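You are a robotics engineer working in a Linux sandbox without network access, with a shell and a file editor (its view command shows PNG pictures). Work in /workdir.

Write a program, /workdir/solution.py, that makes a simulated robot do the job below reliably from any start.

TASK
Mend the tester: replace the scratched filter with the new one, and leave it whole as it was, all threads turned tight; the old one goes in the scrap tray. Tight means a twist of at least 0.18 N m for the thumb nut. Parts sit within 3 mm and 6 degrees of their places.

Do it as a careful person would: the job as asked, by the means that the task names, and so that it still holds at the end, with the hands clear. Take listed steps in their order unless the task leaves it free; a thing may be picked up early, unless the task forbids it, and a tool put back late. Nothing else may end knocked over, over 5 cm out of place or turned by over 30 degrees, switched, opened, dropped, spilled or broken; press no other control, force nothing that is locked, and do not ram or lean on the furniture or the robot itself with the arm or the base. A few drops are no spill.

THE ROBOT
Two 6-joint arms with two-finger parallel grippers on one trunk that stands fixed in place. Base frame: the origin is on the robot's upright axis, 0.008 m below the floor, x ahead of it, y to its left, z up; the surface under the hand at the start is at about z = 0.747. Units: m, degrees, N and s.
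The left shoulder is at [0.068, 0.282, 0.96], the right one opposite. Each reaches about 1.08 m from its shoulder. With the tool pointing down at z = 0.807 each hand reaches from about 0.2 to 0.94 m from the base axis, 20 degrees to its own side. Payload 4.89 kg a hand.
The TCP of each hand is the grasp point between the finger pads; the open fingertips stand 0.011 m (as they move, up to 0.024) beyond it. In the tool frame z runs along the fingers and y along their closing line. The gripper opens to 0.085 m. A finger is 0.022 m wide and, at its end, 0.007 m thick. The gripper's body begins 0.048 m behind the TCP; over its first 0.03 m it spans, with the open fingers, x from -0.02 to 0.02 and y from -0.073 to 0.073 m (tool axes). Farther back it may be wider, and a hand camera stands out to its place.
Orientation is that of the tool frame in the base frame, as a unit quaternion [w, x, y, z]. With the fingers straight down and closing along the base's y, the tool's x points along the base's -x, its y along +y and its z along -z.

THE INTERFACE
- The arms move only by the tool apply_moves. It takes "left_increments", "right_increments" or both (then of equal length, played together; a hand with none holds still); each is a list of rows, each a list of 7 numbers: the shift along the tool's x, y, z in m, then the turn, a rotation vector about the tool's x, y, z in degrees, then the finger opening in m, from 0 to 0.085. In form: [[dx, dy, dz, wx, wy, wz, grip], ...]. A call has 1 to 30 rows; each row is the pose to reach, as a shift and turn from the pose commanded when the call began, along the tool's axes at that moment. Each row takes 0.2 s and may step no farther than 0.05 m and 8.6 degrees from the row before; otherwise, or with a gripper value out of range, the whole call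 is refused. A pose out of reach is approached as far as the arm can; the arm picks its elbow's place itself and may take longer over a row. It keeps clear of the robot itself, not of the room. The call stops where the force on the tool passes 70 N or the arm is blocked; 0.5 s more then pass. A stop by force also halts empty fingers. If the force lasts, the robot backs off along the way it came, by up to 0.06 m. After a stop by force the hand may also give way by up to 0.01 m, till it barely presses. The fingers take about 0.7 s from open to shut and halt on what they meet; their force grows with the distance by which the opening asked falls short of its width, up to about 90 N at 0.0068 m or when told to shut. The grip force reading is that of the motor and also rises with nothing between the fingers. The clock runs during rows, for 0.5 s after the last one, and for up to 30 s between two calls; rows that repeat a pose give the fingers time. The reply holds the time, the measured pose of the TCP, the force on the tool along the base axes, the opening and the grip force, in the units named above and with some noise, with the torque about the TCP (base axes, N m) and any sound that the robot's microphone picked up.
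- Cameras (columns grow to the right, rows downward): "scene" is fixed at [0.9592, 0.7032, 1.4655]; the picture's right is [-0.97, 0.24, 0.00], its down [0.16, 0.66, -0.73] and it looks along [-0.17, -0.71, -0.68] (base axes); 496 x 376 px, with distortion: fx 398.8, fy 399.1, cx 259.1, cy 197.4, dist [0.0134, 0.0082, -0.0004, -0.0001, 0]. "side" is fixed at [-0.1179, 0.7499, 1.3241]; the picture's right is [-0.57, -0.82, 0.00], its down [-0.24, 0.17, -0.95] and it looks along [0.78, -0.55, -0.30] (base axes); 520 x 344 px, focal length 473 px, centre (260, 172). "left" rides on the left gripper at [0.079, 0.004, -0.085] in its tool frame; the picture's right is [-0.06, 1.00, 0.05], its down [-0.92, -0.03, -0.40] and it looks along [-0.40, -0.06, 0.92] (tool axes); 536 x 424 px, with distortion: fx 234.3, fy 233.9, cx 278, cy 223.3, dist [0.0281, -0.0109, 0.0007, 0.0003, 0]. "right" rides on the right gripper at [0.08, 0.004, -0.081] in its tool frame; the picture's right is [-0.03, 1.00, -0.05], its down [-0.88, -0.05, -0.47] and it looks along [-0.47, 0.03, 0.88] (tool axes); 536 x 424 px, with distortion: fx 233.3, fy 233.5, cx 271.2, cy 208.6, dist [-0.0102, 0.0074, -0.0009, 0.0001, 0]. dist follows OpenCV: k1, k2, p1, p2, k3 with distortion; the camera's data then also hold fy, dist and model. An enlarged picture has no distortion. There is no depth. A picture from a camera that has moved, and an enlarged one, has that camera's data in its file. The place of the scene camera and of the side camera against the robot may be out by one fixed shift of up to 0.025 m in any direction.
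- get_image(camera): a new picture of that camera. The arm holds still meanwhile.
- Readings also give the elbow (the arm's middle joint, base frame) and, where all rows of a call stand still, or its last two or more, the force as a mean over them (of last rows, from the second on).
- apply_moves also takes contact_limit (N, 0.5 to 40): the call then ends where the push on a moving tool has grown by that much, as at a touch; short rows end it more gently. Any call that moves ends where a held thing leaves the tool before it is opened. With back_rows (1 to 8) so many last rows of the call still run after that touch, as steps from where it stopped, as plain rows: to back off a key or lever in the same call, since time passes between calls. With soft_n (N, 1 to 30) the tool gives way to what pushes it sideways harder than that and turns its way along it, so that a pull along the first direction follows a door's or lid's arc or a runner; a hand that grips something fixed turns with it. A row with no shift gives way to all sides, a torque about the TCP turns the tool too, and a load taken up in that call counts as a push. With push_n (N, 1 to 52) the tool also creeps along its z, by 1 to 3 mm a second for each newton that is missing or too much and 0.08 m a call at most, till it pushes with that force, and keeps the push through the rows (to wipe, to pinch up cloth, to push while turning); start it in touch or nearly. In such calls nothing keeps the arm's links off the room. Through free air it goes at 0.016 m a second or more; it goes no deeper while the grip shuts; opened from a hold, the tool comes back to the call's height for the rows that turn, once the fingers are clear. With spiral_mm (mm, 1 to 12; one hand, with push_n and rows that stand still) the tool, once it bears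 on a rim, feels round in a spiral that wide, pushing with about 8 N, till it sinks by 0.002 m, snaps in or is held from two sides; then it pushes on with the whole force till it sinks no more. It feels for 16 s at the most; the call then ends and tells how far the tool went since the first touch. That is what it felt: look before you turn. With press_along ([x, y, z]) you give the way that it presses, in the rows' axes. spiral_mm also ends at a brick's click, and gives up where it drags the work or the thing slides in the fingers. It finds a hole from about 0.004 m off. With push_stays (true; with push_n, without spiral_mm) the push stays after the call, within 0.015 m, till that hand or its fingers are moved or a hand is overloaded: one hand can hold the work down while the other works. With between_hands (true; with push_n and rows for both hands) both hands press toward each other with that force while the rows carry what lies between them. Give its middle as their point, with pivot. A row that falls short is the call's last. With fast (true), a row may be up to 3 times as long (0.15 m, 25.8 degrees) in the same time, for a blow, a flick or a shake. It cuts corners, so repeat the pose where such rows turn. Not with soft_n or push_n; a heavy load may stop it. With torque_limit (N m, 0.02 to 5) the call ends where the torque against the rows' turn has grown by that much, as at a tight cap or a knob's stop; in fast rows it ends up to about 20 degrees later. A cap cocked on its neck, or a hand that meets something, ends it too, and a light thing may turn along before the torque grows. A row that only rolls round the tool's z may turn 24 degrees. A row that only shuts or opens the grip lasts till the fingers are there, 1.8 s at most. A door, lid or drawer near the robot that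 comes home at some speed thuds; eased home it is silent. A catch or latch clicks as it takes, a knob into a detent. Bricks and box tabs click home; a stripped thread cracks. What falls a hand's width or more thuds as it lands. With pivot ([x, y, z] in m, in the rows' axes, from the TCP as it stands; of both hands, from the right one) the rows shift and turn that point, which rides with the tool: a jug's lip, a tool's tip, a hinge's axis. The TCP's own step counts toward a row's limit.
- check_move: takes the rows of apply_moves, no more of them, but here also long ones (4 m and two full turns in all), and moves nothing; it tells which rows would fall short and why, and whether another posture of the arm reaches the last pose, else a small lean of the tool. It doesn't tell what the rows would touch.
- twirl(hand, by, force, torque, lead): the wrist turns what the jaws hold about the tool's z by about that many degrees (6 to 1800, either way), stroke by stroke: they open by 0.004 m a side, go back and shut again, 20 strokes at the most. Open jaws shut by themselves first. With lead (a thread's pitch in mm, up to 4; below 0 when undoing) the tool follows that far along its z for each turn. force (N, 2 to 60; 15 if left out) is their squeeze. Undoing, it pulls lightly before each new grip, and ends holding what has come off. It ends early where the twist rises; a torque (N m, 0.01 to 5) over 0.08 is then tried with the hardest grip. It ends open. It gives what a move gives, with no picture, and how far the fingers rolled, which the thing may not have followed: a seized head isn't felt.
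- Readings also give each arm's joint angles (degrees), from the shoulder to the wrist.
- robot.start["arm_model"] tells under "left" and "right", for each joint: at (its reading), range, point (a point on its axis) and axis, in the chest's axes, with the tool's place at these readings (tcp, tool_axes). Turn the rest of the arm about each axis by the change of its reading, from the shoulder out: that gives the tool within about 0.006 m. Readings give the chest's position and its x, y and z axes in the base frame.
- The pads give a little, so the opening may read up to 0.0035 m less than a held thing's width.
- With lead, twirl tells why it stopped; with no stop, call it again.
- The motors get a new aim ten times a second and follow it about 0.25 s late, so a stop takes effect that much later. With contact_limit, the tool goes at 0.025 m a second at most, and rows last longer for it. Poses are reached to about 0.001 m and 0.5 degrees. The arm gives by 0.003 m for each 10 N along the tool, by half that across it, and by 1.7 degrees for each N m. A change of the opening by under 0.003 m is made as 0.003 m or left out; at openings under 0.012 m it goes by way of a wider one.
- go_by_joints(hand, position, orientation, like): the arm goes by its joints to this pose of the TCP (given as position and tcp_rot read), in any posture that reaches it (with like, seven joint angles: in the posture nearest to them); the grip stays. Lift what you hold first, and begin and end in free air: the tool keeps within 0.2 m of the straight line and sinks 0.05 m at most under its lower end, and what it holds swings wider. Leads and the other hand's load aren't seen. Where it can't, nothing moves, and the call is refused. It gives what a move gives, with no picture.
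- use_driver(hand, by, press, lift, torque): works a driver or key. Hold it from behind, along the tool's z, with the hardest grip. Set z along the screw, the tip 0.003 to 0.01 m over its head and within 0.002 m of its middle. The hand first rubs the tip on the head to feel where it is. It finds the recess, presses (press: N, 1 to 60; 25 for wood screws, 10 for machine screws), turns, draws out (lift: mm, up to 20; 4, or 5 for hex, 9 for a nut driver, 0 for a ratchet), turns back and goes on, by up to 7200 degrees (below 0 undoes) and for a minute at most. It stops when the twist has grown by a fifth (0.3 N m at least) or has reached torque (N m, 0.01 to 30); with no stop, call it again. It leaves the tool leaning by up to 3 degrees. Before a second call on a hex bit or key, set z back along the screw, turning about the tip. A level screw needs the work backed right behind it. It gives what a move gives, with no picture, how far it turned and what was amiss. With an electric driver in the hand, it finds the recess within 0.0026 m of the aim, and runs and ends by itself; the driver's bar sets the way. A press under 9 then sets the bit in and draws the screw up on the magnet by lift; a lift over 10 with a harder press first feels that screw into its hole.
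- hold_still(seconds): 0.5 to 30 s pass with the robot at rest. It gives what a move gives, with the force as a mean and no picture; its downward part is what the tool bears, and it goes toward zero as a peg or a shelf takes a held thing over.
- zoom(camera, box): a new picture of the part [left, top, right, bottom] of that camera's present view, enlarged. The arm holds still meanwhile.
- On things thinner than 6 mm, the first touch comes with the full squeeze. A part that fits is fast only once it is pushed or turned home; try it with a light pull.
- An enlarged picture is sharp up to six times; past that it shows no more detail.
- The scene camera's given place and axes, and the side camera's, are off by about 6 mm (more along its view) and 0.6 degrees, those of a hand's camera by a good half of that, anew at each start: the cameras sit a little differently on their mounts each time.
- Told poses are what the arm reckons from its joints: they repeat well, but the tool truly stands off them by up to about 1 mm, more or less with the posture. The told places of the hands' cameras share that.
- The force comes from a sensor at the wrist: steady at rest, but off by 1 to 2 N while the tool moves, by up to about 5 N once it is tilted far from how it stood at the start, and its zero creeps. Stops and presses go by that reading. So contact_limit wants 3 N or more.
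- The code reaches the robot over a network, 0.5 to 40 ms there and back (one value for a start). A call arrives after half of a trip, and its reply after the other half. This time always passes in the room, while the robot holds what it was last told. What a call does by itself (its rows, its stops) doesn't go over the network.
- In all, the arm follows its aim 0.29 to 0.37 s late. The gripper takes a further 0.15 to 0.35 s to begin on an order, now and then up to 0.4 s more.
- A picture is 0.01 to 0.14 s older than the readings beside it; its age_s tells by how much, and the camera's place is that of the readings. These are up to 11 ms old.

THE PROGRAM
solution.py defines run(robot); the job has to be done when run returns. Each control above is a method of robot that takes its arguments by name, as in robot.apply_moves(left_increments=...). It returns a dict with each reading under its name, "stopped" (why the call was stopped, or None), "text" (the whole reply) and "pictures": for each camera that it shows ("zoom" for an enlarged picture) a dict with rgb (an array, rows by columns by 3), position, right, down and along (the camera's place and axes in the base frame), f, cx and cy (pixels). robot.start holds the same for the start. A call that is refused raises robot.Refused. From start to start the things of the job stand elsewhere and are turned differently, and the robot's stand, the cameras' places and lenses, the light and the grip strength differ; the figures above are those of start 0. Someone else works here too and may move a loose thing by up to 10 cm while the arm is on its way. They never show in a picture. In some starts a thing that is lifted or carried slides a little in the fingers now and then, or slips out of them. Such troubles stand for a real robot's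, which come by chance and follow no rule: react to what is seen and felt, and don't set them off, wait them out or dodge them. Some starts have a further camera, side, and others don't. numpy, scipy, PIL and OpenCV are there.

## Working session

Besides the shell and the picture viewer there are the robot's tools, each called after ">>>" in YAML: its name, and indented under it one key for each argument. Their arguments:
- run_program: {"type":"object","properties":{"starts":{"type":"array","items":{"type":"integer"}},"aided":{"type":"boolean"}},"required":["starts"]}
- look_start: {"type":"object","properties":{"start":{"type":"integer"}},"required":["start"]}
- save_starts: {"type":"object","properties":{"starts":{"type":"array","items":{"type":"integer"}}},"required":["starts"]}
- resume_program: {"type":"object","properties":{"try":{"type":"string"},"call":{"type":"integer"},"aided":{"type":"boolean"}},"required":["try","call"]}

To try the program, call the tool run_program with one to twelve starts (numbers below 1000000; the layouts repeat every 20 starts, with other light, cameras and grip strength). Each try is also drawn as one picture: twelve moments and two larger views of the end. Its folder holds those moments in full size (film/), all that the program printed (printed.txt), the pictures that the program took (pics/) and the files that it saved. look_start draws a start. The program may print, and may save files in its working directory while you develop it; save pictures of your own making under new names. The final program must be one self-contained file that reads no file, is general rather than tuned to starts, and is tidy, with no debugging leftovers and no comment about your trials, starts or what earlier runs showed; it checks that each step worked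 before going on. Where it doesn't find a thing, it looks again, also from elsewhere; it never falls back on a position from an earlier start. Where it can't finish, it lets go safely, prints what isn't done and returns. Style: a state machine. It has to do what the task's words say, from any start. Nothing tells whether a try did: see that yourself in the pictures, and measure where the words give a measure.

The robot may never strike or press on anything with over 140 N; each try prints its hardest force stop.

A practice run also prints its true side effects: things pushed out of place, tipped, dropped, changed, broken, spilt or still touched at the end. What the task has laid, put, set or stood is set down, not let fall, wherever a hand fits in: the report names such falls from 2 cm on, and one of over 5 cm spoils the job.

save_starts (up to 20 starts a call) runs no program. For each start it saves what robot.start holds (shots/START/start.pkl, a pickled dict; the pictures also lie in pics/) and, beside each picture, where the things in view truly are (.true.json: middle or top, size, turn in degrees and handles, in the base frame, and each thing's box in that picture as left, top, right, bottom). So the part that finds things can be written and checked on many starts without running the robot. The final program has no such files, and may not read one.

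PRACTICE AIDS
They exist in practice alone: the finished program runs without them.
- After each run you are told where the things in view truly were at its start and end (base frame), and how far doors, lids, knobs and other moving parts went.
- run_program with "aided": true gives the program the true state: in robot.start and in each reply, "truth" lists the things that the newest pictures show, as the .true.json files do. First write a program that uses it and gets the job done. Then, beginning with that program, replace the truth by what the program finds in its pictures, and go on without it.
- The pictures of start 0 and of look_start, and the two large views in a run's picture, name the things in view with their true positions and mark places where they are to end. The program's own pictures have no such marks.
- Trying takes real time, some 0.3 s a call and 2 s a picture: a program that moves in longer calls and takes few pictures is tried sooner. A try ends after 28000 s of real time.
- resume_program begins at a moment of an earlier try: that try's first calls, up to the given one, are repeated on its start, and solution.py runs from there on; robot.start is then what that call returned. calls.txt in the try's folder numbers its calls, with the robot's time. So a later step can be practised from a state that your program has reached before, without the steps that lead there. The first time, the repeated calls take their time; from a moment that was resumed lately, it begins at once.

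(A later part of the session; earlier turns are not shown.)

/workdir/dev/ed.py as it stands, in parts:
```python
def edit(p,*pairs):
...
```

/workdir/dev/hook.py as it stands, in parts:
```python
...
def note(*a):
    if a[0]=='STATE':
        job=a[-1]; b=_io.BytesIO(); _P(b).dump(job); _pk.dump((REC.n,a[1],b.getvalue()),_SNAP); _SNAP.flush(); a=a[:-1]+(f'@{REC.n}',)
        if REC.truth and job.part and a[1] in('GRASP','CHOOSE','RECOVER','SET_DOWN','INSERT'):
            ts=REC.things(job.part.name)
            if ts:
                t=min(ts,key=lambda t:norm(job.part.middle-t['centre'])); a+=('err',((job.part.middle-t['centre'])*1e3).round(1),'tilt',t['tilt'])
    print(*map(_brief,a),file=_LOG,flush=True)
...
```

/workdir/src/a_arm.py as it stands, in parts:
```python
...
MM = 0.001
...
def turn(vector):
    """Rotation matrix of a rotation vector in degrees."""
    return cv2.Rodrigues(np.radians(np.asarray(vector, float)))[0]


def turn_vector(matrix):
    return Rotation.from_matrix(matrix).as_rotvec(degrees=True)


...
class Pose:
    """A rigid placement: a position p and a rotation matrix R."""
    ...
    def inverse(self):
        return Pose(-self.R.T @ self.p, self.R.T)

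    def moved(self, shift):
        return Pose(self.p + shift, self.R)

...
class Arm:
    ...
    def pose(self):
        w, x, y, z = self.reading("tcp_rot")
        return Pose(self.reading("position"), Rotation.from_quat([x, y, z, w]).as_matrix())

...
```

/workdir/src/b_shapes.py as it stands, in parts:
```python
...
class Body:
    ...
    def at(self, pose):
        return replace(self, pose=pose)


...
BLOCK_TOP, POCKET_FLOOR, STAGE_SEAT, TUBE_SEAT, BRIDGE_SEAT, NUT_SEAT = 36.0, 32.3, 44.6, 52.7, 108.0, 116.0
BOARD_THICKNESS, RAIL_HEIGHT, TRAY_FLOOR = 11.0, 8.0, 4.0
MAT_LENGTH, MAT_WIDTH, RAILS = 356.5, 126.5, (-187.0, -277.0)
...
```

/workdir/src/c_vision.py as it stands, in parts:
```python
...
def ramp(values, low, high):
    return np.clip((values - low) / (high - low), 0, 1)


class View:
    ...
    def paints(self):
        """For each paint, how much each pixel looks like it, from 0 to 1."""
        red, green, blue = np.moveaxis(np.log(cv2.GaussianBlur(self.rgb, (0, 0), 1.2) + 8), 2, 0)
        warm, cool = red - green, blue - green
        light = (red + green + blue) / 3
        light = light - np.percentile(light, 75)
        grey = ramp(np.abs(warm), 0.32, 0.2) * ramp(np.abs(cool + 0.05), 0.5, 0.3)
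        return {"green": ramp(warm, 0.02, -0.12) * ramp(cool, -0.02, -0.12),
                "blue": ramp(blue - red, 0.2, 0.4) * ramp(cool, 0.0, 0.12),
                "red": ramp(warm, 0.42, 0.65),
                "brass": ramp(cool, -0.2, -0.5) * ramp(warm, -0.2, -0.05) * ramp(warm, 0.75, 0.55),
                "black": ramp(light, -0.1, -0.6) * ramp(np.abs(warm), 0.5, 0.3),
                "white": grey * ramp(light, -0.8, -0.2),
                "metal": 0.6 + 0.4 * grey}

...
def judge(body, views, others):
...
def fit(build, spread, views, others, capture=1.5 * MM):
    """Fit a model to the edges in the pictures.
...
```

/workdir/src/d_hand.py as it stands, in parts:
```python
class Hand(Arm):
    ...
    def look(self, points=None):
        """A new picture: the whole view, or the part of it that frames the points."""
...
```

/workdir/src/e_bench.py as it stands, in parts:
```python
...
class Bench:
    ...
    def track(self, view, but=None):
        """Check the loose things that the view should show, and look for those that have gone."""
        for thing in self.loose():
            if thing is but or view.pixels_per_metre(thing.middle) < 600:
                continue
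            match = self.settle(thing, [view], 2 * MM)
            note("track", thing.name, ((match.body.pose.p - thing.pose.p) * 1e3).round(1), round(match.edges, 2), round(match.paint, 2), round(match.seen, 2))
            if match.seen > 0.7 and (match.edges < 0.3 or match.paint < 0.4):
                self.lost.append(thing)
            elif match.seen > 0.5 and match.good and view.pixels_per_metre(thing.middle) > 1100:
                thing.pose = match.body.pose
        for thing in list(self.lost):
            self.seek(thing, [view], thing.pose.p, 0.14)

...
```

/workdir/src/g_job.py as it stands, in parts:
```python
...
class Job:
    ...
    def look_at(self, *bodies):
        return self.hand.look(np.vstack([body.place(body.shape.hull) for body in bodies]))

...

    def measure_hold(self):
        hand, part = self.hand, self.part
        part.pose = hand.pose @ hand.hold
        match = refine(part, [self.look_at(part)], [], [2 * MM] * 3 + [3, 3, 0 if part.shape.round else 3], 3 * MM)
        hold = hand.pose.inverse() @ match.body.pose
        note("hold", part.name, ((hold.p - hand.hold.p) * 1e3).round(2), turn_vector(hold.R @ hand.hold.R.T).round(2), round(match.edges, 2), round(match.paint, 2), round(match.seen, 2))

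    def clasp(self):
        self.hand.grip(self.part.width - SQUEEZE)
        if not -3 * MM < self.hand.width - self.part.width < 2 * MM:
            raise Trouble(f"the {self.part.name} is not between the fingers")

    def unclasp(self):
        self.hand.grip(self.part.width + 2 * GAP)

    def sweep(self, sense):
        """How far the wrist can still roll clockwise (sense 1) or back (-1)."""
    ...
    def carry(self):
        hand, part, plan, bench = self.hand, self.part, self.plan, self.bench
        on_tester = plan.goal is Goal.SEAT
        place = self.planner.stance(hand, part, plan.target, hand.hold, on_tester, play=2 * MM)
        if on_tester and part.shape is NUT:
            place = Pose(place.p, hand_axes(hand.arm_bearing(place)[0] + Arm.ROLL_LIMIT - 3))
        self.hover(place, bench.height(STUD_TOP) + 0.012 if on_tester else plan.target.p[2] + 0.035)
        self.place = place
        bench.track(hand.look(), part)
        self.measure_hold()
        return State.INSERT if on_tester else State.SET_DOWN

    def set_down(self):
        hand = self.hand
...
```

```bash
cd /workdir && cat dev/build.py dev/hook.py dev/env.py dev/show.py dev/ed.py dev/exp1.py; nproc; free -g; ls runs | tail -30
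```

```text
"""build.py [final] | [exp=FILE] [resume=RUN:CALL[:STATE]]"""
import sys,glob,re,pickle,base64,zlib
src=''.join(open(f).read() for f in sorted(glob.glob('/workdir/src/[a-z]_*.py')))
A=dict(a.split('=') if '=' in a else (a,1) for a in sys.argv[1:])
if 'final' in A: src=re.sub(r'(?m)^ *note\(.*\n','',src)
else:
    if 'exp' in A: src+='\n'+open(A['exp']).read()
    if 'resume' in A:
        run,n,*st=A['resume'].split(':'); S=[]
        with open(f'/workdir/runs/{run}/snap.pkl','rb') as f:
            while True:
                try: S.append(pickle.load(f))
                except EOFError: break
        s=[s for s in S if s[0]==int(n)][0]
        first=sorted(glob.glob('/workdir/runs/*_'+run.split('_')[1]+'/rec.pkl'))
        start=[o for o in (pickle.load(open(f,'rb'))[2] for f in first) if 'arm_model' in o and o['clock']==0][-1]
        start['pictures']={k:v for k,v in start['pictures'].items() if k in('left','right')}
        src+='\nRESUME=%r\n'%base64.b64encode(zlib.compress(pickle.dumps((s[0],st[0] if st else s[1],s[2],start)))); print('resume',s[:2])
    src+=open('/workdir/dev/hook.py').read()
open('/workdir/solution.py','w').write(src); compile(src,'solution.py','exec'); print(len(src.splitlines()),'lines')

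# ======== development wrapper ========
import pickle as _pk, time as _tm, traceback as _tb, io as _io, base64 as _b64, zlib as _z
np.set_printoptions(suppress=True,linewidth=250,precision=4,legacy='1.25')
_LOG=open('log.txt','w'); _SNAP=open('snap.pkl','wb')
class _P(_pk.Pickler):
    def persistent_id(s,o):
        if isinstance(o,Link): return ('link',)
        if isinstance(o,View): return ('view',)
        if isinstance(o,type) and globals().get(o.__name__) is o: return ('g',o.__name__)
        if isinstance(o,Shape):
            for k,v in globals().items():
                if v is o: return ('g',k)
def _restore(data,link):
    class U(_pk.Unpickler):
        def persistent_load(s,p): return link if p[0]=='link' else None if p[0]=='view' else globals()[p[1]]
    return U(_io.BytesIO(data)).load()
def _brief(x):
    if isinstance(x,list) and x and isinstance(x[0],dict): return [(t.get('centre',t.get('top')),t.get('yaw'),t.get('tilt')) for t in x]
    return x
def note(*a):
    if a[0]=='STATE':
        job=a[-1]; b=_io.BytesIO(); _P(b).dump(job); _pk.dump((REC.n,a[1],b.getvalue()),_SNAP); _SNAP.flush(); a=a[:-1]+(f'@{REC.n}',)
        if REC.truth and job.part and a[1] in('GRASP','CHOOSE','RECOVER','SET_DOWN','INSERT'):
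            ts=REC.things(job.part.name)
            if ts:
                t=min(ts,key=lambda t:norm(job.part.middle-t['centre'])); a+=('err',((job.part.middle-t['centre'])*1e3).round(1),'tilt',t['tilt'])
    print(*map(_brief,a),file=_LOG,flush=True)
class _Rec:
    def __init__(s,robot):
        s._r=robot; s.start=robot.start; s.Refused=robot.Refused; s.n=0; s.truth=robot.start.get('truth')
        s.f=open('rec.pkl','wb'); s._dump('start',{},robot.start); s.t0=_tm.time()
    def _dump(s,name,kw,o):
        o=dict(o); o['n']=s.n; o.pop('text',None)
        if 'pictures' in o: o['pictures']={c:{**p,'rgb':cv2.imencode('.jpg',np.ascontiguousarray(p['rgb']),[cv2.IMWRITE_JPEG_QUALITY,96,cv2.IMWRITE_JPEG_SAMPLING_FACTOR,cv2.IMWRITE_JPEG_SAMPLING_FACTOR_444])[1]} for c,p in o['pictures'].items()}
        _pk.dump((name,kw,o),s.f); s.f.flush()
    def things(s,name): return [t for t in (s.truth or []) if t['name']==name]
    def __getattr__(s,name):
        def f(**kw):
            if s.n>1100 or _tm.time()-s.t0>3000: raise RuntimeError('dev cap')
            try: o=getattr(s._r,name)(**kw)
            except s.Refused as e:
                s.n+=1; note('   REFUSED',name,e); s._dump(name,kw,{'refused':str(e)}); raise
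            s.n+=1; s._dump(name,kw,o)
            if o.get('truth'): s.truth=o['truth']
            if name in('zoom','get_image'): note(f'   #{s.n} {name}',*kw.values()); return o
            h=kw.get('hand') or ('left' if 'left_increments' in kw else 'right')
            rows=kw.get(h+'_increments',[[0]*7]); r=rows[-1]
            ex={k:v for k,v in o.items() if not k.startswith(('left','right','chest','stopped ')) and k not in('text','pictures','truth','clock') and v is not None}
            note(f"   #{s.n} t={o['clock']} {h[0]} n={len(rows)} [{r[0]*1e3:.1f} {r[1]*1e3:.1f} {r[2]*1e3:.1f}|{r[3]:.0f} {r[4]:.0f} {r[5]:.0f}|{r[6]*1e3:.1f}]",
                 *[f'{k[:4]}={v}' for k,v in kw.items() if 'incr' not in k],'%.1f %.1f %.1f'%tuple(np.array(o[h+'_position'])*1e3),'F',*o.get(h+'_mean force',o[h+'_contact_force']),'Tz',o[h+'_ft_torque'][2],'w',round(o[h+'_width']*1e3,1),o[h+'_gripper_force'],'j',round(o[h+'_joint angles'][6]),*[f'{k}:{str(v)[11:18]+str(v)[29:75] if k=="stopped" else str(v)[:60]}' for k,v in ex.items()])
            return o
        return f
_run=run
def run(robot):
    global REC
    REC=_Rec(robot)
    try:
        if 'RESUME' in globals():
            n,state,data,start=_pk.loads(_z.decompress(_b64.b64decode(RESUME))); REC.n=n
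            for p in start['pictures'].values(): p['rgb']=cv2.imdecode(p['rgb'],1)
            REC.start={**start,**robot.start,'pictures':start['pictures']}; link=Link(REC); job=_restore(data,link)
            for h in job.hands: h.first_view=View(start['pictures'][h.side])
            fresh=Job(REC)
            for k,v in vars(fresh).items(): vars(job).setdefault(k,v)
            if 'experiment' in globals(): experiment(job)
            else: job.run(State[state])
        else: _run(REC)
    except Exception:
        note(_tb.format_exc()); print(_tb.format_exc()[-600:])
    note('real time',round(_tm.time()-REC.t0),'cpu',round(_tm.process_time()))
import glob,pickle,sys,json,time,os
exec(compile(''.join(open(f).read() for f in sorted(glob.glob('/workdir/src/[a-z]_*.py'))),'ALL','exec'))
open('/workdir/ALL','w').write(''.join(open(f).read() for f in sorted(glob.glob('/workdir/src/[a-z]_*.py'))))
np.set_printoptions(suppress=True,linewidth=200,precision=4)
def note(*a): print(*a)
def load(run):
    out=[]
    with open(f'/workdir/runs/{run}/rec.pkl','rb') as f:
        while True:
            try: n,kw,o=pickle.load(f)
            except Exception: break
            out.append((n,kw,o))
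    return out
def pic(o,c=None):
    p=dict(o['pictures'][c] if c else list(o['pictures'].values())[0])
    if p['rgb'].ndim<3: p['rgb']=cv2.imdecode(p['rgb'],1)
    return p
def toolpose(o,h):
    w,x,y,z=o[h+'_tcp_rot']; return Pose(o[h+'_position'],Rotation.from_quat([x,y,z,w]).as_matrix())
def draw(view,bodies,others=(),k=2,gamma=0.7,cols=[(255,0,255),(0,255,255),(255,255,0),(255,80,0)]):
    im=cv2.resize((255*(view.rgb/255)**gamma).astype(np.uint8),None,fx=k,fy=k,interpolation=cv2.INTER_CUBIC)
    for i,b in enumerate(bodies):
        P,_=view.edges_of(b,[x for x in list(bodies)+list(others)+view.near if x is not b])
        for u,v in (view.project(b.place(P))+0.5)*k-0.5: cv2.circle(im,(int(round(u*16)),int(round(v*16))),10 if k>1 else 1,cols[i%len(cols)],-1,cv2.LINE_AA if k>1 else 8,4)
    return im
def mont(ims,nc,name='/workdir/dev/a.png'):
    H=max(i.shape[0] for i in ims);W=max(i.shape[1] for i in ims)
    M=np.zeros((H*((len(ims)+nc-1)//nc),W*nc,3),np.uint8)
    for i,im in enumerate(ims): M[i//nc*H:i//nc*H+im.shape[0],i%nc*W:i%nc*W+im.shape[1]]=im
    cv2.imwrite(name,M[...,::-1])
def layout(n):
    T={}
    for f in glob.glob(f'/workdir/shots/{n%20}/pics/*.true.json')+glob.glob(f'/workdir/shots/{n%20+20}/pics/*.true.json'):
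        for t in json.load(open(f))['things']: T.setdefault(t['name'],t)
    return T
def startviews(n):
    s=pickle.load(open(f'/workdir/shots/{n}/start.pkl','rb'))
    return [View(s['pictures'][h],None,[Body('hand',Shape(hand_shape(85).solids[:-1]),toolpose(s,h),skin=-2)]) for h in('left','right')]
import io
class Run:
    def __init__(s,name):
        s.name=name; s.L=load(name); s.calls={}; R={}
        first=sorted(glob.glob('/workdir/runs/*_'+name.split('_')[1]+'/rec.pkl'))
        s.start=[o for o in (pickle.load(open(f,'rb'))[2] for f in first) if 'arm_model' in o and o['clock']==0][-1]; R=dict(s.start)
        for n,kw,o in s.L:
            R={**R,**o}; s.calls[o['n']]=(n,kw,R)
        s.S=[]
        with open(f'/workdir/runs/{name}/snap.pkl','rb') as f:
            while True:
                try: s.S.append(pickle.load(f))
                except Exception: break
    def job(s,n,before=False):
        e=([x for x in s.S if x[0]<n][-1:] if before else [x for x in s.S if x[0]>=n][:1]) or s.S[-1:]
        class R: start=s.calls[n][2]
        link=Link(R)
        class U(pickle.Unpickler):
            def persistent_load(_,p): return link if p[0]=='link' else None if p[0]=='view' else globals()[p[1]]
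        j=U(io.BytesIO(e[0][2])).load()
        for h in j.hands:
            h.first_view=View(pic(s.start,h.side))
            if h.load: h.load.pose=h.pose@h.hold
        return j
    def view(s,n,job=None):
        _,kw,o=s.calls[n]; j=job or s.job(n)
        return [h for h in j.hands if h.side==kw['camera']][0].view(pic(o))
    def pics(s): return [n for n,c in s.calls.items() if c[0] in('zoom','get_image')]
    def show(s,n,k=1,over=True,before=False):
        j=s.job(n,before); v=s.view(n,j); im=draw(v,j.bench.things()+[j.bench.board] if over and j.bench else [],k=k)
        cv2.putText(im,f'{s.name} #{n}',(4,14),0,0.45,(255,255,0)); return im
exec(open('/workdir/dev/env.py').read())
ims=[];nc=3;k=1;over=True
for a in sys.argv[1:]:
    if 'start' in a: r=Run(a)
    elif a[0]=='c': nc=int(a[1:])
    elif a[0]=='k': k=float(a[1:])
    elif a=='raw': over=False
    elif a=='over': over=True
    else: ims.append(r.show(int(a.rstrip('b')),k,over,a.endswith('b')))
mont(ims,min(nc,len(ims)))
def edit(p,*pairs):
    p='/workdir/'+p; s=open(p).read()
    for a,b in pairs:
        if isinstance(a,tuple):
            i=s.index(a[0]); k=s.index(a[1],i+1) if a[1] else len(s); s=s[:i]+b+s[k:]
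        else:
            assert a in s,(p,a); s=s.replace(a,b)
    open(p,'w').write(s)
def experiment(job):
    h=job.hand
    def go(*r,n=3): h.play([list(r)]*n); note(h.reading('ft_torque'),REC.things('scratched filter'),REC.things('tester base'))
    go(0,0,-1.8*MM,0,0,0)
    job.look_at(job.part)
    for k in range(3): go(0,0,0,0,0,3)
    for k in range(6): go(0,0,0,0,0,-3)
    go(0,0,0,0,0,8)
    go(0,0,0,0,2,0); go(0,0,0,0,-4,0); go(0,0,0,0,2,0)
    go(0,0,-2*MM,0,0,0)
    job.look_at(job.part)
    go(0,0,3.8*MM,0,0,0)
    h.grip(0.06); go(0,0,-0.5*MM,0,0,0); h.grip(0.048); go(0,0,-4*MM,0,0,0,n=5)
2
               total        used        free      shared  buff/cache   available
Mem:               3           0           3           0           0           3
Swap:              0           0           0
002_start4
003_start4
004_start4
005_start11
005_start13
005_start2
005_start3
005_start6
005_start8
007_start0
007_start4
007_start6
008_start6
009_start6
010_start0
010_start11
010_start13
010_start2
010_start4
010_start6
```

```bash
cd /workdir && tail -60 runs/010_start6/log.txt | cut -c1-220
```

```text
STATE CHOOSE spacer tube @190 err [ 0.1 -0.3 -0.9] tilt 0
STATE APPROACH spacer tube @190
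   #191 t=354.8 r n=13 [-63.6 318.8 99.4|0 0 -24|85.0] 695.8 3.5 919.0 F 0.54 -0.09 0.36 Tz 0.02 w 85.3 0.1 j 0
   #192 get_image right
track scrap tray [0. 0. 0.] 0.0 0.0 0.0
track thumb nut [ 0.1 -0.   0. ] 0.97 0.99 1.0
track thumb nut [0.6 0.4 0. ] 0.97 0.25 0.77
track eyepiece bridge [0.9 1.8 0. ] 0.77 0.99 0.95
track new filter [3.5 1.4 0. ] 0.86 1.0 0.75
seek thumb nut [(array([ 0.609, -0.016,  0.759]), 0.97, 0.25, 0.77)]
STATE SEARCH spacer tube @192
   #193 t=358.6 r n=13 [186.2 -266.4 -99.7|0 -0 24|85.0] 632.8 -315.7 1018.5 F 0.43 -0.05 0.6 Tz 0.01 w 85.3 0.0 j -3
   #194 get_image right
seek thumb nut [(array([ 0.608, -0.016,  0.759]), 0.85, 1.0, 1.0), (array([ 0.908, -0.31 ,  0.759]), 0.52, 0.59, 0.78), (array([ 0.925, -0.233,  0.759]), 0.38, 0.55, 1.0), (array([ 1.085, -0.048,  0.759]), 0.0, 0.0, 0.0)
STATE CHOOSE spacer tube @194 err [ 0.1 -0.3 -0.9] tilt 0
STATE APPROACH spacer tube @194
   #195 t=362.9 r n=13 [-64.0 319.0 98.9|-0 -0 -24|85.0] 696.5 3.6 919.7 F 0.68 -0.06 0.57 Tz 0.02 w 85.3 0.0 j 0
   #196 get_image right
track scrap tray [0. 0. 0.] 0.0 0.0 0.0
track thumb nut [-0.1  0.2  0. ] 0.99 0.99 1.0
track thumb nut [0.4 0.6 0. ] 0.97 0.24 0.77
track eyepiece bridge [0.7 1.7 0. ] 0.78 0.99 0.95
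track new filter [3.3 1.7 0. ] 0.87 1.0 0.75
seek thumb nut [(array([ 0.609, -0.016,  0.759]), 0.97, 0.24, 0.77)]
STATE SEARCH spacer tube @196
   #197 t=366.6 r n=13 [186.4 -266.3 -99.5|0 0 24|85.0] 632.2 -315.4 1018.6 F 0.54 -0.05 0.33 Tz 0.01 w 85.3 0.0 j -3
   #198 get_image right
seek thumb nut [(array([ 0.608, -0.016,  0.759]), 0.88, 0.99, 1.0), (array([ 0.909, -0.306,  0.759]), 0.39, 0.57, 0.78), (array([ 0.926, -0.238,  0.759]), 0.39, 0.6, 1.0), (array([ 1.085, -0.048,  0.759]), 0.0, 0.0, 0.0)
STATE CHOOSE spacer tube @198 err [ 0.1 -0.3 -0.9] tilt 0
STATE APPROACH spacer tube @198
   #199 t=371.1 r n=13 [-63.9 318.9 99.0|-0 -0 -24|85.0] 696.4 3.4 919.7 F 0.37 0.04 0.17 Tz 0.02 w 85.3 0.1 j 0
   #200 get_image right
track scrap tray [0. 0. 0.] 0.0 0.0 0.0
track thumb nut [ 1.1 -0.4  0. ] 0.98 1.0 1.0
track thumb nut [ 0.4 -0.2  0. ] 0.97 0.28 0.78
track eyepiece bridge [0.  1.8 0. ] 0.78 0.99 0.95
track new filter [4.8 1.7 0. ] 0.82 1.0 0.78
seek thumb nut [(array([ 0.609, -0.016,  0.759]), 0.97, 0.28, 0.78)]
STATE SEARCH spacer tube @200
   #201 t=374.9 r n=13 [186.4 -266.4 -99.2|-0 0 24|85.0] 633.0 -315.6 1018.6 F 0.37 0.11 0.17 Tz 0.0 w 85.3 0.0 j -3
   #202 get_image right
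seek thumb nut [(array([ 0.608, -0.017,  0.759]), 0.87, 0.99, 1.0), (array([ 0.909, -0.306,  0.759]), 0.39, 0.56, 0.78), (array([ 0.925, -0.238,  0.759]), 0.32, 0.57, 1.0), (array([ 1.085, -0.048,  0.759]), 0.0, 0.0, 0.0
STATE CHOOSE spacer tube @202 err [ 0.1 -0.3 -0.9] tilt 0
STATE APPROACH spacer tube @202
   #203 t=379.2 r n=13 [-63.7 318.8 99.5|0 0 -24|85.0] 696.4 4.0 919.0 F 0.47 -0.26 0.31 Tz 0.01 w 85.3 0.2 j 0
   #204 get_image right
track scrap tray [0. 0. 0.] 0.0 0.0 0.0
track thumb nut [-0.9  0.4  0. ] 0.98 0.99 1.0
track thumb nut [0.7 0.7 0. ] 0.97 0.25 0.77
track eyepiece bridge [0.9 1.8 0. ] 0.77 0.99 0.95
track new filter [3.5 1.7 0. ] 0.86 1.0 0.75
seek thumb nut [(array([ 0.609, -0.016,  0.759]), 0.97, 0.25, 0.77)]
STATE SEARCH spacer tube @204
   #205 t=382.9 r n=13 [186.4 -266.5 -99.4|-0 -0 24|85.0] 632.7 -315.5 1019.0 F -0.03 0.05 0.12 Tz 0.0 w 85.3 0.0 j -3
   #206 get_image right
seek thumb nut [(array([ 0.608, -0.016,  0.759]), 0.84, 1.0, 1.0), (array([ 0.909, -0.305,  0.759]), 0.41, 0.55, 0.78), (array([ 0.925, -0.238,  0.759]), 0.35, 0.58, 1.0), (array([ 1.085, -0.048,  0.759]), 0.0, 0.0, 0.0)
STATE CHOOSE spacer tube @206 err [ 0.1 -0.3 -0.9] tilt 0
STATE APPROACH spacer tube @206
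TROUBLE loop
real time 568 cpu 21
```

```bash
cd /workdir && grep -v '^   #' runs/010_start13/log.txt | grep -v '^left' | cut -c1-200 | head -120; ls runs/010_start13
```

```text
STATE SURVEY None @0
boards [(array([0.672, 0.155, 0.748]), -73, 0.55, 0.62), (array([0.663, 0.176, 0.755]), 107, 0.5, 0.5), (array([0.646, 0.234, 0.755]), -73, 0.75, 0.76), (array([0.658, 0.22 , 0.757]), 107, 0.42, 0.35)
boards [(array([0.644, 0.236, 0.76 ]), -73, 0.68, 0.73), (array([0.655, 0.229, 0.735]), 107, 0.47, 0.45), (array([0.671, 0.152, 0.753]), -73, 0.55, 0.61), (array([0.661, 0.175, 0.76 ]), 107, 0.5, 0.47
seek_tester [(0.54, array([0.639, 0.282, 0.756])), (0.22, array([0.648, 0.284, 0.757])), (0.13, array([0.659, 0.282, 0.759])), (0.27, array([0.834, 0.102, 0.762]))]
calibrated left [1.  1.2 2.1] [-0.18 -0.1   0.  ] 0.8383844451306396 0.9464905693972985
touch [-0.     -0.     -0.0019]
seek scrap tray [(array([ 0.726, -0.007,  0.758]), 0.56, 0.8, 1.0), (array([ 0.725, -0.007,  0.758]), 0.58, 0.8, 1.0), (array([ 0.726, -0.007,  0.758]), 0.54, 0.79, 1.0), (array([ 0.725, -0.007,  0.75
seek new filter [(array([0.675, 0.116, 0.758]), 0.46, 1.0, 0.86), (array([0.928, 0.059, 0.758]), 0.45, 0.78, 0.63), (array([0.694, 0.31 , 0.758]), 0.0, 0.0, 0.0), (array([0.937, 0.075, 0.758]), 0.37, 
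STATE CHOOSE None @17
STATE APPROACH thumb nut @17
track scrap tray [1.5 1.2 0. ] 0.67 0.9 1.0
track new filter [1.2 0.4 0. ] 1.0 1.0 0.06
tester [-0.04 -0.03  0.  ] 0.01 0.89
part [-0.05  0.29  0.88] 0.95 0.97 1.0
STATE GRASP thumb nut @21 err [ 0.4  0.7 -0.2] tilt 0
hold thumb nut [ 0.15  0.39 -0.28] [0.09 0.05 0.  ] 0.98 1.0 0.61
STATE UNSCREW thumb nut @27
pull 5.35
pull 5.39
pull 5.6
pull 6.4399999999999995
pull 6.029999999999999
pull -0.18000000000000005
STATE LIFT thumb nut @73
STATE CARRY thumb nut @74
track scrap tray [ 0.3 -0.4  0. ] 0.0 0.0 0.0
track new filter [0. 0. 0.] 0.0 0.0 0.0
hold thumb nut [-0.27  0.    0.18] [ 0.13 -0.03 -0.  ] 0.98 1.0 0.59
STATE SET_DOWN thumb nut @79 err [0.1 0.7 0.2] tilt 0
down [-0.0331  0.0386  0.3386]
STATE RELEASE thumb nut @82
STATE CHOOSE thumb nut @84 err [-0.2  0.6  0.1] tilt 0
STATE APPROACH thumb nut @84
track scrap tray [ 1.3 -1.2  0. ] 0.6 0.89 1.0
track thumb nut [-0.1 -0.1  0. ] 0.66 0.57 0.32
track new filter [ 1.5 -0.2  0. ] 0.6 1.0 0.79
tester [-0.02  0.12  0.  ] 0.02 0.85
part [0.04 0.12 0.17] 0.96 0.92 1.0
STATE GRASP thumb nut @89 err [0.1 0.8 0.1] tilt 0
hold thumb nut [-0.29  0.19  0.34] [-0.27 -0.3   0.  ] 0.94 0.98 0.6
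STATE UNSCREW thumb nut @95
pull 6.82
pull 6.94
pull 6.62
pull 6.24
pull 1.5
STATE LIFT thumb nut @138
STATE CARRY thumb nut @139
track scrap tray [0. 0. 0.] 0.0 0.0 0.0
track thumb nut [0. 0. 0.] 0.0 0.0 0.0
track new filter [ 2.2 -0.9  0. ] 0.82 1.0 0.15
hold thumb nut [-0.25 -0.06  1.09] [ 0.15 -0.07  0.  ] 0.98 1.0 0.63
STATE SET_DOWN thumb nut @144 err [0.5 0.5 1.2] tilt 0
down [ 0.1933 -0.0977  0.9386]
STATE RELEASE thumb nut @147
STATE CHOOSE thumb nut @149 err [-0.   0.1  0.1] tilt 0
STATE APPROACH eyepiece bridge @149
track scrap tray [1.2 1.1 0. ] 0.63 0.86 1.0
track thumb nut [0.  0.4 0. ] 0.61 0.92 1.0
track thumb nut [-0.3  1.2  0. ] 0.83 0.97 0.83
track new filter [-0.   1.6  0. ] 1.0 1.0 0.06
tester [0.06 0.36 0.  ] 0.08 0.73
part [-0.09 -0.07  0.  ] 0.8 0.98 0.92
STATE GRASP eyepiece bridge @154 err [-0.3  0.9 -0.3] tilt 0
hold eyepiece bridge [-0.27  0.08 -0.5 ] [-0.72 -0.14 -0.03] 0.81 0.99 0.78
STATE LIFT eyepiece bridge @160
STATE CARRY eyepiece bridge @161
track scrap tray [0. 0. 0.] 0.0 0.0 0.0
track thumb nut [0. 0. 0.] 0.0 0.0 0.0
track thumb nut [0. 0. 0.] 0.0 0.0 0.0
track new filter [0. 0. 0.] 0.0 0.0 0.0
hold eyepiece bridge [-0.59  0.24 -0.7 ] [-0.74 -0.04 -0.12] 0.9 0.99 0.77
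STATE SET_DOWN eyepiece bridge @166 err [-0.7  0.3 -1. ] tilt 1
down [0.2002 0.032  1.5227]
STATE RELEASE eyepiece bridge @169
STATE CHOOSE eyepiece bridge @171 err [-0.2  0.6 -1.9] tilt 0
STATE APPROACH spacer tube @171
track scrap tray [ 5.3 -1.3  0. ] 0.76 0.43 0.29
track thumb nut [-0.2 -0.9  0. ] 0.77 0.28 0.7
track thumb nut [-0.4 -0.   0. ] 0.84 0.91 0.41
track eyepiece bridge [-0.1  0.7  0. ] 0.86 1.0 0.57
track new filter [ 1.3 -0.8  0. ] 0.77 1.0 0.85
seek thumb nut [(array([0.528, 0.291, 0.758]), 0.78, 0.28, 0.7), (array([0.536, 0.153, 0.758]), 0.13, 0.73, 0.91), (array([0.529, 0.176, 0.758]), 0.1, 0.68, 1.0)]
STATE SEARCH spacer tube @174
seek thumb nut [(array([0.942, 0.028, 0.758]), 0.52, 0.65, 1.0), (array([0.933, 0.106, 0.758]), 0.39, 0.63, 1.0), (array([0.977, 0.163, 0.758]), 0.41, 0.4, 1.0), (array([ 0.876, -0.088,  0.758]), 0.33
STATE CHOOSE spacer tube @176 err [ 0.4  0.9 -0.1] tilt 0
STATE APPROACH spacer tube @176
track scrap tray [ 5.1 -1.4  0. ] 0.72 0.35 0.25
track thumb nut [0. 0. 0.] 0.0 0.0 0.0
track thumb nut [-0.2 -0.3  0. ] 0.9 0.8 0.28
track eyepiece bridge [-0.  0.  0.] 0.81 1.0 0.57
track new filter [ 1.4 -1.   0. ] 0.82 1.0 0.86
tester [-0.04 -0.25  0.  ] -0.1 0.87
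part [0.1  0.03 0.  ] 0.94 0.83 1.0
STATE GRASP spacer tube @180 err [ 0.5  0.7 -0.1] tilt 0
hold spacer tube [-0.14  0.06 -0.02] [-0.23 -0.13 -0.  ] 0.65 0.8 0.21
STATE LIFT spacer tube @186
STATE CARRY spacer tube @187
track scrap tray [ 2.7 -3.4  0. ] 1.0 0.5 0.02
track thumb nut [0. 0. 0.] 0.0 0.0 0.0
track thumb nut [-0.1  0.1  0. ] 0.84 0.97 1.0
track eyepiece bridge [1.5 0.7 0. ] 0.68 1.0 0.58
track new filter [1.8 0.1 0. ] 0.0 0.0 0.0
hold spacer tube [ 0.23  0.39 -0.07] [-0.24  0.21  0.  ] 1.0 0.96 0.21
STATE SET_DOWN spacer tube @192 err [ 0.   0.1 -1.1] tilt 0
TROUBLE something is in the way
real time 488 cpu 15
calls.txt
film
film.png
log.txt
pics
printed.txt
rec.pkl
snap.pkl
solution.py
```

```bash
cd /workdir && python dev/show.py 010_start6 c2 raw k1.4 192 194 010_start13 174 176
```

```text
(no output)
```

View /workdir/dev/a.png

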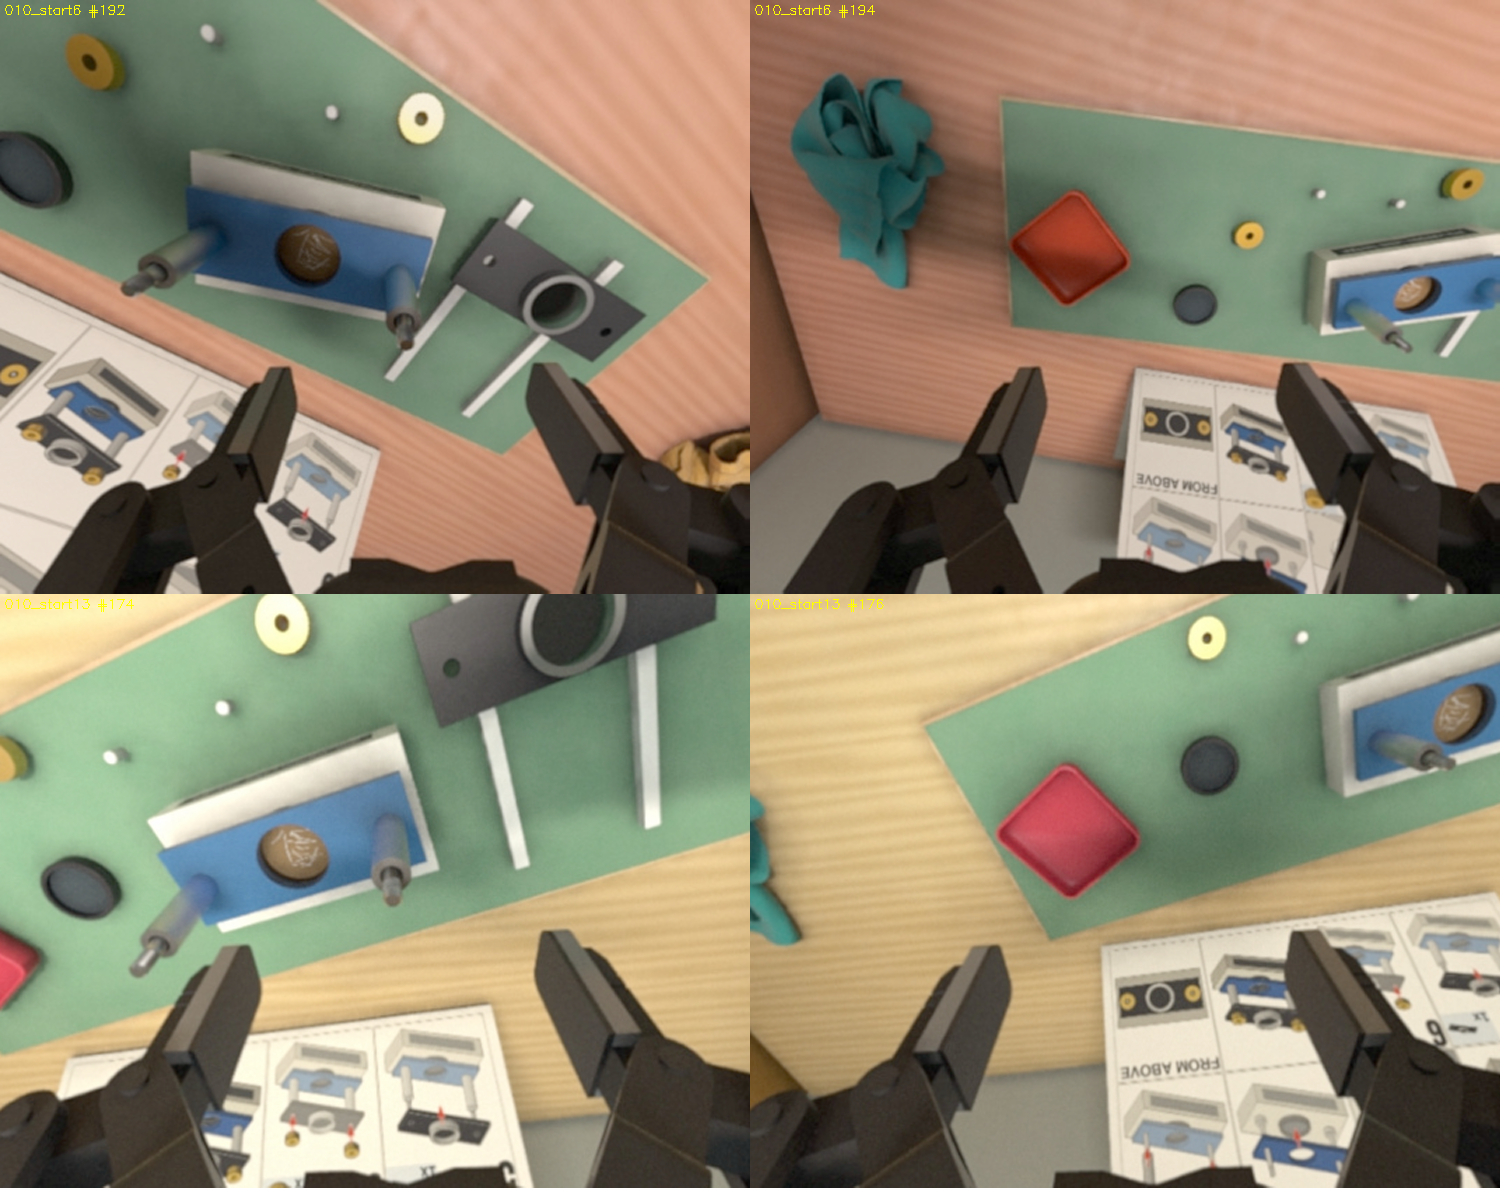

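```bash
cd /workdir && tail -22 runs/010_start2/log.txt | cut -c1-200; echo; tail -22 runs/010_start11/log.txt | cut -c1-200; echo; tail -14 runs/010_start0/log.txt | cut -c1-200; cat runs/010_start2/printed.txt; grep -h "left the tool\|held" runs/*/log.txt | cut -c1-200
```

```text
track thumb nut [0.5 0.1 0. ] 0.99 0.93 1.0
track eyepiece bridge [0.1 1.3 0. ] 0.8 0.99 0.9
track new filter [-1.   1.1  0. ] 0.78 0.97 0.85
   #160 zoom right [3, 54, 303, 291]
tester [-0.61  0.25  0.  ] -0.06 0.83
   #161 zoom right [198, 173, 306, 257]
part [ 0.08 -0.12  0.  ] 0.9 0.74 1.0
STATE GRASP spacer tube @161 err [-1.1 -0.  -1.9] tilt 0
   #162 t=288.0 r n=1 [0.0 0.0 0.0|0 0 0|25.6] 651.9 -198.0 918.8 F -0.84 0.49 -0.39 Tz 0.02 w 25.5 0.2 j 7
   #163 t=289.1 r n=2 [0.1 0.1 12.3|0 0 -0|25.6] 651.8 -198.0 906.8 F -0.8 0.3 -0.1 Tz 0.03 w 25.5 0.0 j 7
   #164 t=292.4 r n=13 [-0.2 -0.1 59.6|0 0 -0|25.6] cont=4.0 651.8 -197.8 847.0 F -1.0 -0.3 -0.5 Tz 0.02 w 25.5 0.1 j 7
   #165 t=293.7 r n=3 [0.0 0.0 0.0|0 0 0|25.6] 651.8 -197.8 846.9 F -1.01 -0.07 -0.49 Tz 0.03 w 25.5 0.1 j 7
   #166 t=295.2 r n=1 [0.0 0.0 0.0|0 0 0|13.6] 651.8 -197.8 847.0 F -0.72 -0.02 -0.16 Tz 0.03 w 16.7 19.4 j 7
   #167 zoom right [167, 215, 331, 345]
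hold spacer tube [-1.18 -0.27 -0.67] [ 0.09 -0.47  0.  ] 1.0 0.77 0.19
STATE LIFT spacer tube @167
   #168 t=299.4 r n=17 [-0.0 0.1 -79.7|0 -0 -0|13.6] cont=7.0 652.1 -197.8 926.5 F -1.0 -0.3 -1.1 Tz 0.0 w 16.7 19.4 j 7
STATE CARRY spacer tube @168
   #169 t=300.3 r n=1 [0.4 0.1 -3.9|0 0 0|13.6] 651.8 -196.8 930.7 F -0.6 0.0 -1.0 Tz 0.0 w 16.7 19.1 j 7
   #170 t=302.0 r n=5 [-63.0 72.7 -0.5|0 -0 -13|13.6] 712.3 -122.4 930.1 F -1.1 0.1 0.1 Tz 0.02 w 13.6 0.0 j -1 stopped:row 5 (: the held thing left the tool; the commanded  heard:thud
TROUBLE stopped on the way: stopped in row 5 (right hand): the held thing left the tool; the commanded pose is now the measured one
real time 473 cpu 14

   #60 t=122.4 l n=1 [0.0 0.0 0.0|0 0 0|21.1] 625.6 148.7 882.1 F 0.13 0.4 -0.03 Tz -0.02 w 24.9 18.9 j -168
   #61 t=126.0 l n=15 [0.0 0.0 -1.2|0 0 -336|21.1] 625.4 148.8 883.1 F -0.4 0.1 -1.1 Tz -0.02 w 24.9 20.0 j 168
left 0.003797493657766049 [([0.625, 0.149, 0.863], -154.0, 0), ([0.588, 0.044, 0.857], -1.0, 0)] [([0.607, 0.097, 0.801], -110.0, 0)]
   #62 t=127.0 l n=2 [0.0 0.0 -1.8|0 0 0|21.1] 625.3 148.8 884.9 F 0.2 -0.7 -0.5 Tz -0.02 w 24.9 19.4 j 168
   #63 t=128.3 l n=3 [0.0 0.0 0.0|0 0 0|21.1] 625.4 148.9 884.9 F 0.1 -0.43 -0.59 Tz -0.02 w 24.9 19.8 j 168
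pull 0.52
STATE LIFT thumb nut @63
   #64 t=129.5 l n=3 [-0.0 0.0 -8.0|-0 0 -0|21.1] cont=7.0 625.1 148.7 892.8 F 0.0 -0.1 -0.7 Tz -0.04 w 24.9 19.2 j 168
STATE CARRY thumb nut @64
   #65 t=130.9 l n=3 [-0.2 0.2 -30.1|-0 0 0|21.1] 625.3 148.6 923.1 F 0.4 0.3 -0.8 Tz -0.02 w 24.9 19.1 j 168
   #66 t=133.5 l n=10 [-18.9 196.1 0.8|0 -0 64|21.1] 523.7 -20.4 922.4 F -0.3 -0.1 -1.0 Tz 0.01 w 24.9 18.7 j 122
   #67 t=135.8 l n=8 [-0.0 0.2 119.9|-0 0 0|21.1] 523.8 -20.3 802.8 F 0.24 -0.14 0.45 Tz 0.01 w 24.9 19.2 j 122
   #68 get_image left
track scrap tray [0. 0. 0.] 0.0 0.0 0.0
track new filter [0. 0. 0.] 0.0 0.0 0.0
   #69 zoom left [218, 227, 325, 312]
hold thumb nut [-0.5   0.05  6.9 ] [-0.2   0.09 -0.  ] 0.95 0.95 0.63
STATE SET_DOWN thumb nut @69 err [-0.1 -1.3  7.4] tilt 0
   #70 t=136.7 l n=1 [-0.1 0.1 5.0|-0 0 0|21.1] 523.9 -20.1 797.7 F 0.2 0.0 0.8 Tz 0.0 w 24.9 18.8 j 122
   #71 t=138.9 l n=7 [0.0 0.1 25.9|-0 0 0|21.1] cont=4.0 524.0 -20.1 775.3 F 0.2 0.0 0.3 Tz 0.0 w 24.9 18.8 j 122 stopped:row 7 ( the force on the tool changed by as much as w
TROUBLE something is in the way
real time 232 cpu 12

   #247 t=438.1 l n=5 [-15.6 -1.0 57.5|-0 -0 -0|85.0] 978.2 59.2 824.0 F 0.34 0.39 0.56 Tz 0.0 w 85.2 0.1 j 167
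   #248 get_image left
track scrap tray [0. 0. 0.] 0.0 0.0 0.0
track thumb nut [0. 0. 0.] 0.0 0.0 0.0
track thumb nut [0. 0. 0.] 0.0 0.0 0.0
track eyepiece bridge [0. 0. 0.] 0.0 0.0 0.0
track spacer tube [0. 0. 0.] 0.0 0.0 0.0
track spacer tube [0. 0. 0.] 0.0 0.0 0.0
track stage plate [0. 0. 0.] 0.0 0.0 0.0
track new filter [2.5 2.9 0. ] 0.17 0.84 0.63
   #249 zoom left [228, 211, 356, 312]
part [2.93 3.03 0.  ] 0.12 0.22 1.0
TROUBLE the new filter is not where it was
real time 586 cpu 17
carry: stopped on the way: stopped in row 5 (right hand): the held thing left the tool; the commanded pose is now the measured one
   #170 t=302.0 r n=5 [-63.0 72.7 -0.5|0 -0 -13|13.6] 712.3 -122.4 930.1 F -1.1 0.1 0.1 Tz 0.02 w 13.6 0.0 j -1 stopped:row 5 (: the held thing left the tool; the commanded  heard:thud
TROUBLE stopped on the way: stopped in row 5 (right hand): the held thing left the tool; the commanded pose is now the measured one
```

```bash
cd /workdir && cat > /tmp/e.py <<'E'
exec(open('/workdir/dev/ed.py').read())
edit('src/b_shapes.py',("11.0, 8.0, 4.0","11.0, 10.0, 4.0"))
edit('src/c_vision.py',('''"brass": ramp(cool, -0.2, -0.5) * ramp(warm, -0.2, -0.05) * ramp(warm, 0.75, 0.55),''',
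'''"brass": np.maximum(ramp(cool, -0.2, -0.5) * ramp(warm, -0.2, -0.05) * ramp(warm, 0.75, 0.55), glint),'''),
('''        return {"green":''','''        glint = 0.8 * ramp(np.exp(np.minimum(red, green)), 230, 250)
        return {"green":'''))
edit('src/e_bench.py',("match.seen > 0.7 and (match.edges < 0.3 or match.paint < 0.4)","match.seen > 0.6 and match.edges < (0.3 if match.paint > 0.4 else 0.55)"))
edit('src/g_job.py',
(("    def measure_hold(self):","    def clasp"),'''    def measure_hold(self):
        """See how the part sits between the fingers, where it may have slid along the pads or turned on them."""
        hand, part = self.hand, self.part
        tool = hand.pose
        part.pose = tool @ hand.hold
        views = [self.look_at(part, part.at(part.pose.moved(6 * MM * tool.R[:, 2])))]

        def build(x):
            return [part.at(tool @ Pose(x[:3], turn(x[3:])) @ hand.hold)], Pose()

        match = judge(build(fit(build, [4 * MM, 0.2 * MM, 4 * MM, 0, 5, 0], views, [], 4 * MM))[0][0], views, [])
        hold = tool.inverse() @ match.body.pose
        note("hold", part.name, ((hold.p - hand.hold.p) * 1e3).round(2), turn_vector(hold.R @ hand.hold.R.T).round(2), round(match.edges, 2), round(match.paint, 2), round(match.seen, 2))
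        hand.hold, part.pose = hold, match.body.pose

'''),
('''        self.place = place
        bench.track(hand.look(), part)
        self.measure_hold()
''','''        bench.track(hand.look(), part)
        target = place @ hand.hold
        self.measure_hold()
        self.place = target @ hand.hold.inverse()
'''))
E
python /tmp/e.py && python dev/build.py
```

```text
1538 lines
```

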